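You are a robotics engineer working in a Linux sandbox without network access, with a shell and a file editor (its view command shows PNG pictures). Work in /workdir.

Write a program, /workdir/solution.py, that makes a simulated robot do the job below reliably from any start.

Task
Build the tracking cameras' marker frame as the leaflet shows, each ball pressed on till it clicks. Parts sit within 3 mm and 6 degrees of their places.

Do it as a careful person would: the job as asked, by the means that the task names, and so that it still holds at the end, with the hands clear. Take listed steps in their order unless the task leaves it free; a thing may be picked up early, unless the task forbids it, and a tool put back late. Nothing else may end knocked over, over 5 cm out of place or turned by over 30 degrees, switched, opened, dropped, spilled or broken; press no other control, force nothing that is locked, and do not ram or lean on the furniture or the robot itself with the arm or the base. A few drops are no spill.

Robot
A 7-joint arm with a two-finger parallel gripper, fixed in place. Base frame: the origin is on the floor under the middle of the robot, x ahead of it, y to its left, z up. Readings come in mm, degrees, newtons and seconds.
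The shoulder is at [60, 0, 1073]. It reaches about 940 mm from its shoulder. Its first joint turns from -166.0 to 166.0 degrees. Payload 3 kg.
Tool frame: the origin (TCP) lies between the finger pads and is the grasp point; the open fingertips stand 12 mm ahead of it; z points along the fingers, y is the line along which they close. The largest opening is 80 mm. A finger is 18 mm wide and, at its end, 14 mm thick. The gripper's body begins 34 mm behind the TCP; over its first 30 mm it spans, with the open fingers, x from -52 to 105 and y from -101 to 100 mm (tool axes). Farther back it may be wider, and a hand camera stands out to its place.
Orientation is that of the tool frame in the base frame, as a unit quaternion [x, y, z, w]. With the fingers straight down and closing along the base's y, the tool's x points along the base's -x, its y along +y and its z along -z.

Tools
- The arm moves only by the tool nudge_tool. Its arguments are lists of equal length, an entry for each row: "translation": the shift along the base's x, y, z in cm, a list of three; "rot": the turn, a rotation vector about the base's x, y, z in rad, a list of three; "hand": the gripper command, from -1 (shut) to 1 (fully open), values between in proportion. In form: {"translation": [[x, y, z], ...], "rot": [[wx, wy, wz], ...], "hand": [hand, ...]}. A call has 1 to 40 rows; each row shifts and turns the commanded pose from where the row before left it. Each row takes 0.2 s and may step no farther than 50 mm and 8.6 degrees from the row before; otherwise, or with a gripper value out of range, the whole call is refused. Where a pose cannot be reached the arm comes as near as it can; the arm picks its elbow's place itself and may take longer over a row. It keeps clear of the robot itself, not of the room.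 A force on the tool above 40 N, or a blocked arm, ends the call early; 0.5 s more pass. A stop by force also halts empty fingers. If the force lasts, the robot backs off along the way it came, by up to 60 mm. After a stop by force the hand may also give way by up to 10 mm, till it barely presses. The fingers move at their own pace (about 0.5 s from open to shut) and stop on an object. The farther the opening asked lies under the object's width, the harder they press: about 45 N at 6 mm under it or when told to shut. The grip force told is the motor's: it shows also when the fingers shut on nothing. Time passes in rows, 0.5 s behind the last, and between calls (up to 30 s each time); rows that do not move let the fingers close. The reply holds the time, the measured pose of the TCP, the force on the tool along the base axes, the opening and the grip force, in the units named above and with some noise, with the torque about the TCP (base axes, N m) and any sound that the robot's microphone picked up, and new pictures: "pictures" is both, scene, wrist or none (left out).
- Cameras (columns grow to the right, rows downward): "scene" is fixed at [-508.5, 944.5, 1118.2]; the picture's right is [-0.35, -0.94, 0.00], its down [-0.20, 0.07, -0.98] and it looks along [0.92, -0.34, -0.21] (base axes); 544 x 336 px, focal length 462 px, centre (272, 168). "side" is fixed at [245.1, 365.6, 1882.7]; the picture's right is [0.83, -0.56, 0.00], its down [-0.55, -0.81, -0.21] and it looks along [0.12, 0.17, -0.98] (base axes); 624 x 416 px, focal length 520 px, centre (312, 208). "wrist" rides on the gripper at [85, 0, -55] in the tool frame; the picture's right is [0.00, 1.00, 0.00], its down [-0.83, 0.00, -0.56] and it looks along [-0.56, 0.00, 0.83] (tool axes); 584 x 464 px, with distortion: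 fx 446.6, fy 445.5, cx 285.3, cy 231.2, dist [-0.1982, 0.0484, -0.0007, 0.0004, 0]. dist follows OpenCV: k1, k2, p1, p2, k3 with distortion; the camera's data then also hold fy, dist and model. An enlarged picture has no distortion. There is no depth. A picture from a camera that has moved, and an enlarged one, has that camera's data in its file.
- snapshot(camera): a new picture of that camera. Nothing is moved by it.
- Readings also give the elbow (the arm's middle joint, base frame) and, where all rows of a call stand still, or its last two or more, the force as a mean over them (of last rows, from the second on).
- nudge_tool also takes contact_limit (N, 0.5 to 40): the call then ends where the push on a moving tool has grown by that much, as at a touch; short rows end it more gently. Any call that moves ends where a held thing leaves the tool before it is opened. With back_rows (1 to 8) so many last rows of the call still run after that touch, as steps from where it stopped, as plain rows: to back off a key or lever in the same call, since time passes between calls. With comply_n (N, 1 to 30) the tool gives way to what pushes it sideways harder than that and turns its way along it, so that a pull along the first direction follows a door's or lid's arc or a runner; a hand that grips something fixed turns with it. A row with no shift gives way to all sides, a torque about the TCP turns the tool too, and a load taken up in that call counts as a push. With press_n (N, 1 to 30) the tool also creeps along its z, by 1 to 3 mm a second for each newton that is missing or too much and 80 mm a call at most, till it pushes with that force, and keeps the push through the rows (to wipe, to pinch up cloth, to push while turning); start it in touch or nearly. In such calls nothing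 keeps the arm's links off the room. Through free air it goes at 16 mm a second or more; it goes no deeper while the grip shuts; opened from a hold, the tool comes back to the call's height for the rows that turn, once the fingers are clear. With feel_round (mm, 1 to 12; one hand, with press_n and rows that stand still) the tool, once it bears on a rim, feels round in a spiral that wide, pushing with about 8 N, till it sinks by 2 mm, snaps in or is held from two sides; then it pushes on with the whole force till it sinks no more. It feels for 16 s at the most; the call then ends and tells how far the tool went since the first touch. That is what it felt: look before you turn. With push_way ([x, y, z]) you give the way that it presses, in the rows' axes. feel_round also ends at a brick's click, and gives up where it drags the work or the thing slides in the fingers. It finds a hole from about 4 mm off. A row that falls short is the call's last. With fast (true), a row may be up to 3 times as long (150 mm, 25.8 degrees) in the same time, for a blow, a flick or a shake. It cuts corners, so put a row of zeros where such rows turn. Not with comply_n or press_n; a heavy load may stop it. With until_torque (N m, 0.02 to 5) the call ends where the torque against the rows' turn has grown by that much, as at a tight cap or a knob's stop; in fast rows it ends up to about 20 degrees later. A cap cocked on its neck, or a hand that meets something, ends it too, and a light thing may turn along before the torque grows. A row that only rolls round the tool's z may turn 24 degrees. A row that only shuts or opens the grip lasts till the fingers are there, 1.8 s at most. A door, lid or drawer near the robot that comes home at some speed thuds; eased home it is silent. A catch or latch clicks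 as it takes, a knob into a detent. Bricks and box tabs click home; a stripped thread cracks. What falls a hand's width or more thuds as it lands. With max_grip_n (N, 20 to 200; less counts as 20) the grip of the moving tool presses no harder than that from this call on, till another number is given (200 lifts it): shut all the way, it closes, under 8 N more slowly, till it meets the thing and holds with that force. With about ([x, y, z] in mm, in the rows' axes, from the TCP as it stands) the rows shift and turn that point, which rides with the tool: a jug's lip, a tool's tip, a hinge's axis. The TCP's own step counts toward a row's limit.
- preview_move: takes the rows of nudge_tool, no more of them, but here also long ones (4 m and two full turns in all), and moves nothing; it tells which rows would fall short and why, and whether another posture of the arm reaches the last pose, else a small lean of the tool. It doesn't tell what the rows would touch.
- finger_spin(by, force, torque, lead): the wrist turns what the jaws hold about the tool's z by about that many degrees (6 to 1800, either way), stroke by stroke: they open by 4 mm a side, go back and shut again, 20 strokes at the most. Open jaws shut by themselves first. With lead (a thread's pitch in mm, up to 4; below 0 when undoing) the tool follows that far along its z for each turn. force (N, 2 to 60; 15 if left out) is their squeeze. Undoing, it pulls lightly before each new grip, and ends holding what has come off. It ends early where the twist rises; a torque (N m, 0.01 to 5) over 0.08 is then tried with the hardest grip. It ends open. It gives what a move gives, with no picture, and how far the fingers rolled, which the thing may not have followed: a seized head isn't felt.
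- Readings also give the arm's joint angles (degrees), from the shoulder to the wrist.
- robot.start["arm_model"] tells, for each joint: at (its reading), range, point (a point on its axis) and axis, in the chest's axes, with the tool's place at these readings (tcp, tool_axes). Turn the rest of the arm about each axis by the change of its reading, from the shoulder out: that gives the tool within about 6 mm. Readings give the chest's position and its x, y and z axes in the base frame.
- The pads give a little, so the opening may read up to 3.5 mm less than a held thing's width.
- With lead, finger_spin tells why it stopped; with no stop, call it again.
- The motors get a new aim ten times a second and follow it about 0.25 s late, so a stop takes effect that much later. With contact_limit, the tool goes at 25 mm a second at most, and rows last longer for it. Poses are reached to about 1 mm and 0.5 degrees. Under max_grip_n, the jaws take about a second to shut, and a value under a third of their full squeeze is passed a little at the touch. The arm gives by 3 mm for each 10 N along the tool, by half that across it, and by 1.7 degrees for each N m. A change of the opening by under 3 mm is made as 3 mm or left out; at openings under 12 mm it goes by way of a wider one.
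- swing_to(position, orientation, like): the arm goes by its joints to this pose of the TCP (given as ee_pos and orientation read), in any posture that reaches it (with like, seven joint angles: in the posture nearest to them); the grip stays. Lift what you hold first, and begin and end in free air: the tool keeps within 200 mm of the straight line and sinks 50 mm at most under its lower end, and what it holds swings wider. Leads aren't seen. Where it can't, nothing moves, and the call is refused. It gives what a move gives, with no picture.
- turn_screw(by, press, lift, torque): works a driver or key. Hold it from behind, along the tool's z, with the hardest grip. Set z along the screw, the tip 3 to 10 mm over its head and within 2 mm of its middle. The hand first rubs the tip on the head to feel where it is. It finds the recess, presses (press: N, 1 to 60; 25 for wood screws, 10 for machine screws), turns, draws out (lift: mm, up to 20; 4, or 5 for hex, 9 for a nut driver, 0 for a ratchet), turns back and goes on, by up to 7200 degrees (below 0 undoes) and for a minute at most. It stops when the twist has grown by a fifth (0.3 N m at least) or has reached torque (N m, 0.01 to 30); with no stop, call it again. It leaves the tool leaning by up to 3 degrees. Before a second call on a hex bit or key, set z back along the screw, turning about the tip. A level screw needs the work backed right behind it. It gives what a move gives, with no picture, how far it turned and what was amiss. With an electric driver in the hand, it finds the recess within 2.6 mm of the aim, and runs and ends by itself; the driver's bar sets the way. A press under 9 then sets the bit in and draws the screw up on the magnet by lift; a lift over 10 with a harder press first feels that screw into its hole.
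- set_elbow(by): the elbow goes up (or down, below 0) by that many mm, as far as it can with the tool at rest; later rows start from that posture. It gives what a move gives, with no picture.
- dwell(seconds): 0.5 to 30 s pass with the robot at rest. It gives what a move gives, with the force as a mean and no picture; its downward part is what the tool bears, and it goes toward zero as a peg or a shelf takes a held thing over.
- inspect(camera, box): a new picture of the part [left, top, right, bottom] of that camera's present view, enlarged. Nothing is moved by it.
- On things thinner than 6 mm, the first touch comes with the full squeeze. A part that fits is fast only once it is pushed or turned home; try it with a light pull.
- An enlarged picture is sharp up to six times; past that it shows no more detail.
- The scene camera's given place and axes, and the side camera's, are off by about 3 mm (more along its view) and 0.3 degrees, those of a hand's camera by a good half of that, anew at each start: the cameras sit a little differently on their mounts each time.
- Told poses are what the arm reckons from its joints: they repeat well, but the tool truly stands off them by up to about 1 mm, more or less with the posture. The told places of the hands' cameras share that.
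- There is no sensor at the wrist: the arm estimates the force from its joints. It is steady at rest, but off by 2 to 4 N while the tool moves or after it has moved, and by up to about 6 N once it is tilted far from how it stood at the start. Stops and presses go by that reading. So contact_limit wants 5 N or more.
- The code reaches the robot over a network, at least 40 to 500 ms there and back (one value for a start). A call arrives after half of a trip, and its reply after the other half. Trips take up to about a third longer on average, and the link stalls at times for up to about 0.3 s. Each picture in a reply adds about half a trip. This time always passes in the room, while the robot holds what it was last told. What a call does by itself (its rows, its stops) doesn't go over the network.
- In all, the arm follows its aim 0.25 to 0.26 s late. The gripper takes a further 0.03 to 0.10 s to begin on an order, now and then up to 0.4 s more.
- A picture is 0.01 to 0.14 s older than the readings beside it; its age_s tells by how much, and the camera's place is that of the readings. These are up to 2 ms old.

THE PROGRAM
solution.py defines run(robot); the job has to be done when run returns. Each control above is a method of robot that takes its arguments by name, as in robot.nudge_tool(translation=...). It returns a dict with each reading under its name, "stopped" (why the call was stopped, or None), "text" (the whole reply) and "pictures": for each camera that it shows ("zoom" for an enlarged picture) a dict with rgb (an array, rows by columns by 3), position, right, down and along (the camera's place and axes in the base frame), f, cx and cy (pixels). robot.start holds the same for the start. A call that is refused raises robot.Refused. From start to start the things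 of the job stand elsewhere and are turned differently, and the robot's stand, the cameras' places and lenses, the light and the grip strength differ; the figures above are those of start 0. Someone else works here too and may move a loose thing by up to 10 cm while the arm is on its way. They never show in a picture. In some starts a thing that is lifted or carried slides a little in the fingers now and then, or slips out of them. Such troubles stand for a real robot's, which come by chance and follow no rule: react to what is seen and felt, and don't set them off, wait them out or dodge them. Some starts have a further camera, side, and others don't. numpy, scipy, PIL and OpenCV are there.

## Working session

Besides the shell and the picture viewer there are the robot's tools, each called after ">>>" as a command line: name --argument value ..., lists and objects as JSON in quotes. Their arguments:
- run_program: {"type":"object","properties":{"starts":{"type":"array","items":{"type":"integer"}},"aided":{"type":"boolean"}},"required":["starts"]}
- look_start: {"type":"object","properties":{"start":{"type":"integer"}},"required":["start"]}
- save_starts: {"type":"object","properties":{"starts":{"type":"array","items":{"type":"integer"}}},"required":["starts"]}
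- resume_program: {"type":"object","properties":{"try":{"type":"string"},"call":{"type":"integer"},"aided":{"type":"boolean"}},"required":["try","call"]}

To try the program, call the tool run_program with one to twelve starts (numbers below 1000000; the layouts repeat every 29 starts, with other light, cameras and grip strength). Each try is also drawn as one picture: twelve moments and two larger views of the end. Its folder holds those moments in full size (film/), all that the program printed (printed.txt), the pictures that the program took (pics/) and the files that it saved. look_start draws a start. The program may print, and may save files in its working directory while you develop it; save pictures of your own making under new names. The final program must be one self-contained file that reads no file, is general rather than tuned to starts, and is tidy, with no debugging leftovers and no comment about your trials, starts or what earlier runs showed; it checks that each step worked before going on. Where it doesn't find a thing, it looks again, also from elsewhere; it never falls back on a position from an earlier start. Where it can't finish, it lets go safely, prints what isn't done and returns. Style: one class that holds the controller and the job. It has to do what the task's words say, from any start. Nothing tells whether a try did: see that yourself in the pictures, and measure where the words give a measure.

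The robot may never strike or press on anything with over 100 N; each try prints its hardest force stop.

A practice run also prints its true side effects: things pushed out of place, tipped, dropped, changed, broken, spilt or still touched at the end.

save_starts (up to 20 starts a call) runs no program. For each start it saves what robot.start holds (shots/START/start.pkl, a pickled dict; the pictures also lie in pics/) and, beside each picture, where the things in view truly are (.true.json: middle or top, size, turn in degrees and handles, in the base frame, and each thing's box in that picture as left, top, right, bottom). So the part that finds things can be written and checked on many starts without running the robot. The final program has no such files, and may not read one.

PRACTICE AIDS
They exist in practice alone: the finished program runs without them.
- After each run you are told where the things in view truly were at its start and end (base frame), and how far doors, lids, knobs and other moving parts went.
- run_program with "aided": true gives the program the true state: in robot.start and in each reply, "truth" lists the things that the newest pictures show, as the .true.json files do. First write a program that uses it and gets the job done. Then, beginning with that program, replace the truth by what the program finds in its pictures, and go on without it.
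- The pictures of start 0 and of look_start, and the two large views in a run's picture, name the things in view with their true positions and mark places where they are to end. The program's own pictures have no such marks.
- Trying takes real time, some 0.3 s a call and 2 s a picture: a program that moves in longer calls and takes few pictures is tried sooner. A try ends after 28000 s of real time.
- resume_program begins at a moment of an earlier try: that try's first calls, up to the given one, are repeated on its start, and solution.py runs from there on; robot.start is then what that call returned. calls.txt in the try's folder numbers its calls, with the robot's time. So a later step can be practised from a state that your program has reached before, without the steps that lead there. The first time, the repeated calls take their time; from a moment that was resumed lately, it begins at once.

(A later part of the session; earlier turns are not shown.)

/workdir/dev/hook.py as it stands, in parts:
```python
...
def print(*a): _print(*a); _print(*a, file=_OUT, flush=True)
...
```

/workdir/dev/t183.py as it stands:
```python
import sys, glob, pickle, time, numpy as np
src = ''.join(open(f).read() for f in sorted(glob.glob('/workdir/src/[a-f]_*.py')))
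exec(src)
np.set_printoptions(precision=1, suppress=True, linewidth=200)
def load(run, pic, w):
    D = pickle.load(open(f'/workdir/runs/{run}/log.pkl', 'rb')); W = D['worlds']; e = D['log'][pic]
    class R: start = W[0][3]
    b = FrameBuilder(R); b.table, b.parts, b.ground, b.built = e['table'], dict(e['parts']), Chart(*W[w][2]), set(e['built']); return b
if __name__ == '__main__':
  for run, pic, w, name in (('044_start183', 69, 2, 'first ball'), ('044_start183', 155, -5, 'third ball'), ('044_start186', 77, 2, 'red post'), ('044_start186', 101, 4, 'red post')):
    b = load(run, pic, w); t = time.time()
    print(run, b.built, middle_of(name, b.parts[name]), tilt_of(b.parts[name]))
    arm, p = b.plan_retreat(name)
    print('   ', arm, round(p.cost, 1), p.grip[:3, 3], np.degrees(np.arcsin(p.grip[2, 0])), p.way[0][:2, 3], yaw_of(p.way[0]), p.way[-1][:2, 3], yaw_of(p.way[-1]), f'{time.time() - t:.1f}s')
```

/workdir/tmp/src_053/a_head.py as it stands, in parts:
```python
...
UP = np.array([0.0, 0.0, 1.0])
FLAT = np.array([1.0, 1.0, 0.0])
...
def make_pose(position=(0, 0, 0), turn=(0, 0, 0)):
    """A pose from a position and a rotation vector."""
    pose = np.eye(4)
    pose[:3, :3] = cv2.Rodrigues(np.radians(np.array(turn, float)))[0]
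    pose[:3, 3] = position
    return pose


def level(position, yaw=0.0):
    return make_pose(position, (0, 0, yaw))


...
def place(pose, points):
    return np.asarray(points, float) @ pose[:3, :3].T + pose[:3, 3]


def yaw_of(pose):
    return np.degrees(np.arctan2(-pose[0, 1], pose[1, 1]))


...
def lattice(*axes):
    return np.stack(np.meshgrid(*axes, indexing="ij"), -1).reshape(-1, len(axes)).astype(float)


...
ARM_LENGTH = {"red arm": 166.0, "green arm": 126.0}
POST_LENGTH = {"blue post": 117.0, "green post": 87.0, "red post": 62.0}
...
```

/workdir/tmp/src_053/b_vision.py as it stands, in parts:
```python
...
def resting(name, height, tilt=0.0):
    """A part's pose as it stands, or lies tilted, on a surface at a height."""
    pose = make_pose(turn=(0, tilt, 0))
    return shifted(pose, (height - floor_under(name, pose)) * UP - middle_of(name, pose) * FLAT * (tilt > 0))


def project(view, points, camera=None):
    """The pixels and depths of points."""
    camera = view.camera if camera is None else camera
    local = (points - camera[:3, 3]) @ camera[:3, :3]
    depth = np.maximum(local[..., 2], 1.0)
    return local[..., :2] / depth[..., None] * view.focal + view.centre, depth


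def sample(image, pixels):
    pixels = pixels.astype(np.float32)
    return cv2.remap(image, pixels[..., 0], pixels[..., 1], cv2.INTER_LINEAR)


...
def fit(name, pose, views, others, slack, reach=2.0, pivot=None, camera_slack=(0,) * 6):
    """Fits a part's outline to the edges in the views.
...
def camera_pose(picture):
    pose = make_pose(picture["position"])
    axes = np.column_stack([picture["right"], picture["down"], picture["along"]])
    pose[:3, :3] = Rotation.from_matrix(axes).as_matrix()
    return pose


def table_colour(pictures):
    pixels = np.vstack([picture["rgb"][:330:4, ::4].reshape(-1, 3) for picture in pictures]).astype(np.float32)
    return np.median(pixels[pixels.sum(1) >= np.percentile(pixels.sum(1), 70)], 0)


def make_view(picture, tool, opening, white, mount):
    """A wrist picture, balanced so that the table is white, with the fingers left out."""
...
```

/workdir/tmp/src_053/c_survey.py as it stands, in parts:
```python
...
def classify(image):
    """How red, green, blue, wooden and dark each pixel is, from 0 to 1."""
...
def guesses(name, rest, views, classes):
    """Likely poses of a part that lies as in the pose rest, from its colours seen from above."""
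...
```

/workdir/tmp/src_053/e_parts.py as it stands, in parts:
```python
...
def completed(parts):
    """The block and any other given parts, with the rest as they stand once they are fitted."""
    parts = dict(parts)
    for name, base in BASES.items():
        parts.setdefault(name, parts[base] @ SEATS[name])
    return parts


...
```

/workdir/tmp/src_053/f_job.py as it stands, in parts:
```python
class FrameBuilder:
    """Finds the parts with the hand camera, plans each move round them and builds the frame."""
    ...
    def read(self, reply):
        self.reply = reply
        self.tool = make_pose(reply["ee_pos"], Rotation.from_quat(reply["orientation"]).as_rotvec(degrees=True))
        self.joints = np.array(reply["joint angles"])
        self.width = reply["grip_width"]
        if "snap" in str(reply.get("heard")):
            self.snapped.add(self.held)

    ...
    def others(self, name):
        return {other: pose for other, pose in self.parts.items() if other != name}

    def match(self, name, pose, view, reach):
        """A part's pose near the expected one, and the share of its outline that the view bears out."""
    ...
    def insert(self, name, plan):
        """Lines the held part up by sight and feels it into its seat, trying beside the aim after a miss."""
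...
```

View /workdir/runs/057_start264/film.png

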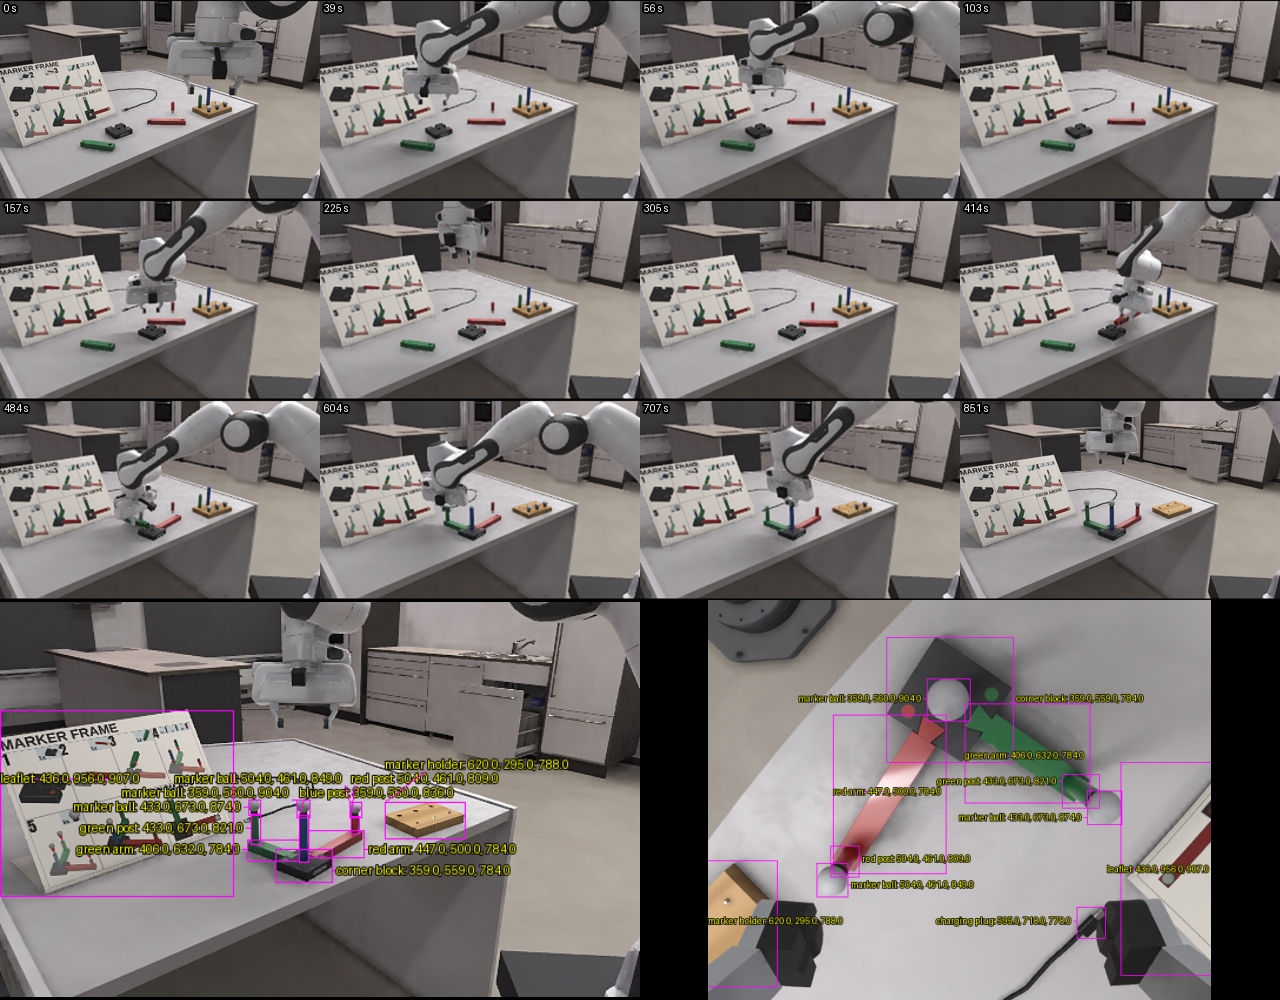

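```bash
cd /workdir && python - <<'EOF'
import glob, re, numpy as np
first, multi = [], []
for f in sorted(glob.glob('runs/0[345]*/trace.txt')):
    t = open(f).read(); s = re.findall(r"SKEW \{'red arm': ([\d.]+), 'green arm': ([\d.]+)\}", t)
    if not s: continue
    s = np.array(s, float)
    if 'FORCED SKEW' not in t: first.append(s[0])
    if len(s) > 1: print(f.split('/')[1], 'FORCED' * ('FORCED SKEW' in t), s.tolist())
first = np.array(first); print(len(first)); print(np.percentile(first, [10, 25, 50, 75, 90, 97, 100], axis=0).round(2).T)
EOF
for s in 264 268 272 273; do ls runs/057_start$s/pics/*wrist.png | tail -3 | tr '\n' ' '; tail -8 runs/057_start$s/calls.txt | awk '{printf "%s ", $4}'; echo; done; ls shots 2>/dev/null | head -3; cat shots/0/pics/*wrist.true.json 2>/dev/null | head -c 600
```

```text
033_start121 FORCED [[0.45, 0.35], [2.73, 1.75], [3.37, 2.45], [0.01, 2.45], [0.11, 0.95]]
033_start131 FORCED [[0.19, 0.25], [2.76, 1.85], [3.39, 2.31], [0.62, 2.21], [0.41, 0.48]]
033_start93 FORCED [[0.09, 0.23], [2.95, 1.68], [3.43, 1.82], [0.29, 1.84], [0.09, 0.44]]
045_start183  [[3.28, 2.46], [0.14, 2.18], [0.26, 0.22]]
046_start186  [[0.14, 2.47], [0.11, 0.69]]
048_start207  [[1.42, 0.45], [0.74, 0.35]]
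048_start211  [[1.42, 0.4], [0.13, 0.34]]
80
[[0.11 0.17 0.32 0.57 0.91 1.42 3.28]
 [0.07 0.14 0.3  0.55 0.77 1.29 2.47]]
runs/057_start264/pics/566_wrist.png runs/057_start264/pics/569_wrist.png runs/057_start264/pics/571_wrist.png nudge_tool snapshot nudge_tool swing_to snapshot swing_to snapshot nudge_tool 
runs/057_start268/pics/530_wrist.png runs/057_start268/pics/534_wrist.png runs/057_start268/pics/536_wrist.png snapshot nudge_tool swing_to swing_to snapshot swing_to snapshot nudge_tool 
runs/057_start272/pics/436_wrist.png runs/057_start272/pics/439_wrist.png runs/057_start272/pics/441_wrist.png nudge_tool snapshot nudge_tool swing_to snapshot swing_to snapshot nudge_tool 
runs/057_start273/pics/505_wrist.png runs/057_start273/pics/508_wrist.png runs/057_start273/pics/510_wrist.png nudge_tool snapshot nudge_tool swing_to snapshot swing_to snapshot nudge_tool 
0
1
10
{"time_s": 0.0, "things": [{"name": "corner block", "centre": [337.0, 597.0, 784.0], "size": [80.0, 80.0, 20.0], "yaw": -24.0, "tilt": 0, "foot_top_z": [774.0, 794.0], "box": [351, 318, 444, 388]}, {"name": "red arm", "centre": [214.0, 697.0, 784.0], "size": [166.0, 26.0, 20.0], "yaw": -82.0, "tilt": 0, "foot_top_z": [774.0, 794.0], "box": [425, 256, 576, 302]}, {"name": "green arm", "centre": [396.0, 721.0, 784.0], "size": [126.0, 26.0, 20.0], "yaw": -33.0, "tilt": 0, "foot_top_z": [774.0, 794.0], "box": [436, 345, 518, 413]}, {"name": "green post", "centre": [530.0, 498.0, 823.0], "size": [1
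```

```bash
cd /workdir/dev && cat > tend.py <<'EOF'
import sys, json, os; sys.path.insert(0, '/workdir/dev')
from t183 import *
from PIL import Image
np.set_printoptions(precision=2, suppress=True)
D = pickle.load(open('/workdir/runs/052_start216/log.pkl', 'rb'))
class R: start = D['worlds'][0][3]
for run in sorted(glob.glob('/workdir/runs/' + sys.argv[2]))[int(sys.argv[1])::2]:
    b = FrameBuilder(R); b.table = 774.0
    f = sorted(glob.glob(run + '/pics/*wrist.json'), key=lambda p: int(os.path.basename(p).split('_')[0]))
    def pic(p): return dict(json.load(open(p)), rgb=np.array(Image.open(p[:-4] + 'png').convert('RGB')))
    white = table_colour([pic(p) for p in f[1:9]])
    views = [make_view(d, camera_pose(d) @ np.linalg.inv(b.lens), 80, white, np.eye(4)) for d in map(pic, f[-2:])]
    v = views[0]; spot = v.camera[:3, 3] + v.camera[:3, 2] * (778 - v.camera[2, 3]) / v.camera[2, 2]
    off = np.mean([completed({'block': np.eye(4)})[p][:3, 3] for p in POST_LENGTH], 0) * FLAT
    cl = [classify(v.image) for v in views]
    cands = guesses('block', resting('block', 774), views, cl) + [level(spot * FLAT + 774 * UP, y) @ make_pose(-off) for y in range(0, 360, 10)]
    def sc(p):
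        fr = completed({'block': p}); s = 0
        for n, k in (('red arm', 0), ('green arm', 1)):
            pts = place(fr[n], lattice(np.linspace(25, ARM_LENGTH[n] - 30, 8), (-8, 0, 8), [20]))
            s += sum(sample(c, project(v, pts)[0][None])[0, :, k].mean() for v, c in zip(views, cl))
        return s
    b.parts = completed({'block': max(cands, key=sc)})
    pose = b.match('block', b.parts['block'], views[0], 20)[0]; pose = b.match('block', pose, views[0], 6)[0]
    b.parts = completed({'block': pose})
    pose, sup, mount = fit('block', pose, views, b.others('block'), (3, 3, 0, 0, 0, 3), 3, camera_slack=(1, 1, 1, .1, .1, .1))
    views = [v._replace(camera=v.camera @ mount) for v in views]; b.parts = ideal = completed({'block': pose}); out = []
    for arm in ARM_LENGTH:
        p, s, _ = fit(arm, ideal[arm], views, b.others(arm), (2, 2, 0, 0, 0, 2), 3)
        hole = (ARM_LENGTH[arm] - 14, 0, 0); e = place(np.linalg.inv(ideal[arm]) @ p, hole) - hole
        out.append(f'{arm} hole {e[:2]} |{np.linalg.norm(e):.2f}| sup {s:.2f}')
    print(os.path.basename(run), pose[:2, 3].round(1), f'{yaw_of(pose):.2f} sup {sup:.2f}', *out, flush=True)
EOF
(python tend.py 0 '05[4-7]_*' > ../tmp/a.txt & python tend.py 1 '05[4-7]_*' > ../tmp/b.txt; wait); sort ../tmp/a.txt ../tmp/b.txt | sed 's/_start/ /; s/ arm hole//g'
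```

```text
054 227 [376.8 479. ] 8.75 sup 0.60 red [-0.47  0.27] |0.54| sup 0.36 green [-0.26 -0.15] |0.30| sup 0.87
054 228 [603.2 514.5] 141.55 sup 0.91 red [-0.63  0.97] |1.16| sup 0.99 green [-0.23  0.44] |0.50| sup 0.97
054 229 [413.2 510.2] -1.50 sup 0.88 red [-0.53  0.34] |0.63| sup 0.62 green [ 0.1  -0.24] |0.26| sup 0.98
054 230 [367.1 557.8] 8.79 sup 0.83 red [-0.71 -0.06] |0.71| sup 0.68 green [-0.69 -0.1 ] |0.70| sup 0.97
054 231 [294.4 480. ] 23.97 sup 0.83 red [-0.48  1.26] |1.35| sup 0.98 green [-0.67  0.97] |1.18| sup 0.98
054 232 [319.5 598.6] 5.85 sup 0.62 red [-0.64  1.42] |1.56| sup 0.57 green [-0.75 -0.1 ] |0.76| sup 0.50
054 233 [435.7 359. ] 29.67 sup 0.50 red [-0.69  1.37] |1.54| sup 0.91 green [0.83 0.3 ] |0.88| sup 0.45
054 234 [451.2 442.6] -6.51 sup 0.83 red [-0.38  0.02] |0.39| sup 0.69 green [ 0.32 -0.43] |0.54| sup 0.93
054 235 [357.1 556.5] -35.72 sup 0.90 red [-0.42  0.41] |0.59| sup 1.00 green [-0.87 -0.02] |0.87| sup 0.96
054 236 [341.6 582.2] -5.04 sup 0.83 red [-0.52  0.28] |0.59| sup 0.65 green [-0.57 -0.6 ] |0.83| sup 0.99
054 237 [347.2 514. ] 27.31 sup 0.83 red [0.14 0.58] |0.59| sup 0.95 green [-0.22  0.34] |0.41| sup 0.98
054 267 [794.9 192.7] 127.23 sup 0.83 red [ 0.46 -0.85] |0.97| sup 0.96 green [-0.73  0.76] |1.05| sup 0.95
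055 239 [378.8 602.9] 8.52 sup 0.83 red [-0.46  0.97] |1.07| sup 0.61 green [-0.69 -0.11] |0.70| sup 0.96
055 240 [441.3 587.6] 168.02 sup 0.88 red [-0.71 -1.03] |1.25| sup 0.79 green [-0.51 -0.73] |0.89| sup 0.95
055 241 [483.6 463.2] -56.74 sup 0.89 red [-0.65  0.37] |0.75| sup 0.95 green [0.16 0.62] |0.64| sup 0.97
055 242 [570.   36.6] -27.43 sup 0.84 red [0.81 0.99] |1.28| sup 0.92 green [1.09 0.15] |1.10| sup 0.94
055 243 [323.1 528.3] 34.56 sup 0.83 red [-0.64 -0.74] |0.98| sup 0.97 green [-0.94 -0.06] |0.94| sup 0.97
055 244 [478.3 433.4] -51.38 sup 0.91 red [-0.45 -1.23] |1.31| sup 0.98 green [-0.67 -0.93] |1.15| sup 0.95
055 245 [401.2 444.4] 23.36 sup 0.55 red [-0.79  0.33] |0.85| sup 0.93 green [-0.64 -0.16] |0.66| sup 0.47
055 246 [325.3 574.9] 13.27 sup 0.83 red [-0.85  0.44] |0.95| sup 0.82 green [-0.69 -0.04] |0.69| sup 0.96
055 247 [271.9 705. ] 170.77 sup 0.88 red [ 0.62 -0.5 ] |0.80| sup 0.76 green [-0.62 -0.06] |0.62| sup 0.97
055 248 [298.4 491.2] 53.81 sup 0.87 red [-0.51  1.  ] |1.12| sup 0.96 green [-0.34  0.38] |0.51| sup 0.94
055 249 [382.3 491.2] 7.49 sup 0.84 red [-0.83  0.88] |1.21| sup 0.58 green [-0.86  0.81] |1.18| sup 0.97
055 250 [418.  567.4] 132.87 sup 0.88 red [-0.7  0.9] |1.14| sup 1.00 green [ 1.02 -0.73] |1.25| sup 0.92
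056 251 [329.8 715.4] 164.66 sup 0.87 red [-0.3   0.08] |0.31| sup 0.88 green [-0.86 -0.65] |1.08| sup 0.98
056 252 [305.6 550.6] 12.16 sup 0.82 red [-0.68 -0.29] |0.73| sup 0.83 green [-0.7   0.65] |0.95| sup 0.99
056 253 [377.9 410.2] 29.28 sup 0.85 red [-0.42  0.01] |0.42| sup 0.97 green [-0.88 -0.17] |0.90| sup 0.99
056 254 [449.8 572.1] 158.84 sup 0.91 red [-0.68 -0.35] |0.77| sup 0.99 green [ 1.58 -1.  ] |1.87| sup 0.91
056 255 [460.  463.7] -11.62 sup 0.84 red [-0.57 -0.63] |0.85| sup 0.81 green [-0.79  0.24] |0.83| sup 0.98
056 256 [359.2 479.3] -3.17 sup 0.85 red [-0.72  1.45] |1.62| sup 0.60 green [-0.76 -0.48] |0.89| sup 0.99
056 257 [621.7 515.6] 140.48 sup 0.71 red [ 1.21 -0.79] |1.44| sup 0.88 green [ 0.45 -0.85] |0.96| sup 0.52
056 258 [416.4 512.1] -8.53 sup 0.84 red [-0.41  1.42] |1.48| sup 0.78 green [-0.86  0.75] |1.14| sup 0.99
056 259 [367.1 555.1] 9.97 sup 0.84 red [-0.83 -0.55] |1.00| sup 0.67 green [-0.89  0.53] |1.03| sup 0.97
056 260 [291.5 480.8] 23.37 sup 0.83 red [-0.81 -0.34] |0.88| sup 0.98 green [-0.14  0.26] |0.29| sup 0.98
056 261 [334.9 599.7] 4.32 sup 0.83 red [-0.68  0.25] |0.73| sup 0.57 green [-0.37  0.67] |0.77| sup 0.97
056 262 [436.4 354.8] 29.40 sup 0.85 red [-0.78 -0.32] |0.84| sup 0.98 green [-0.86  0.95] |1.28| sup 0.98
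057 263 [454.6 442.5] -6.85 sup 0.82 red [-0.51 -0.61] |0.79| sup 0.70 green [-0.79  0.46] |0.92| sup 0.98
057 264 [358.7 559.4] -33.43 sup 0.87 red [-0.42 -1.09] |1.17| sup 0.98 green [-0.66  0.28] |0.71| sup 0.99
057 265 [355.8 568.1] 4.15 sup 0.84 red [-1.03 -1.26] |1.62| sup 0.57 green [-0.69 -0.29] |0.75| sup 0.97
057 266 [340.9 512.1] 24.61 sup 0.83 red [-0.6   0.18] |0.63| sup 0.94 green [-0.5   1.24] |1.34| sup 0.96
057 268 [365.3 602.3] 11.28 sup 0.82 red [-0.72  1.69] |1.84| sup 0.65 green [-0.83 -0.04] |0.83| sup 0.99
057 269 [438.8 586.9] 170.22 sup 0.88 red [-0.33  0.48] |0.59| sup 0.74 green [-0.86 -0.68] |1.10| sup 1.00
057 270 [455.8 464.9] -44.13 sup 0.91 red [-0.33  0.78] |0.85| sup 0.98 green [ 0.56 -0.89] |1.05| sup 0.96
057 271 [569.3  31.4] -29.43 sup 0.84 red [ 0.66 -0.74] |1.00| sup 0.90 green [ 0.2  -0.11] |0.23| sup 0.97
057 272 [313.  542.2] 28.57 sup 0.82 red [-0.3  -0.12] |0.32| sup 0.95 green [-0.22  1.16] |1.18| sup 0.97
057 273 [456.9 447.7] -47.26 sup 0.91 red [-0.59 -0.55] |0.80| sup 0.99 green [-0.96  0.35] |1.02| sup 0.97
057 274 [433.  428.8] 30.74 sup 0.84 red [-0.07 -0.07] |0.10| sup 0.97 green [-0.88  0.42] |0.97| sup 0.99
057 296 [812.7 223.5] 123.50 sup 0.88 red [-0.91  0.  ] |0.91| sup 1.00 green [-0.53  0.35] |0.63| sup 0.95
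```

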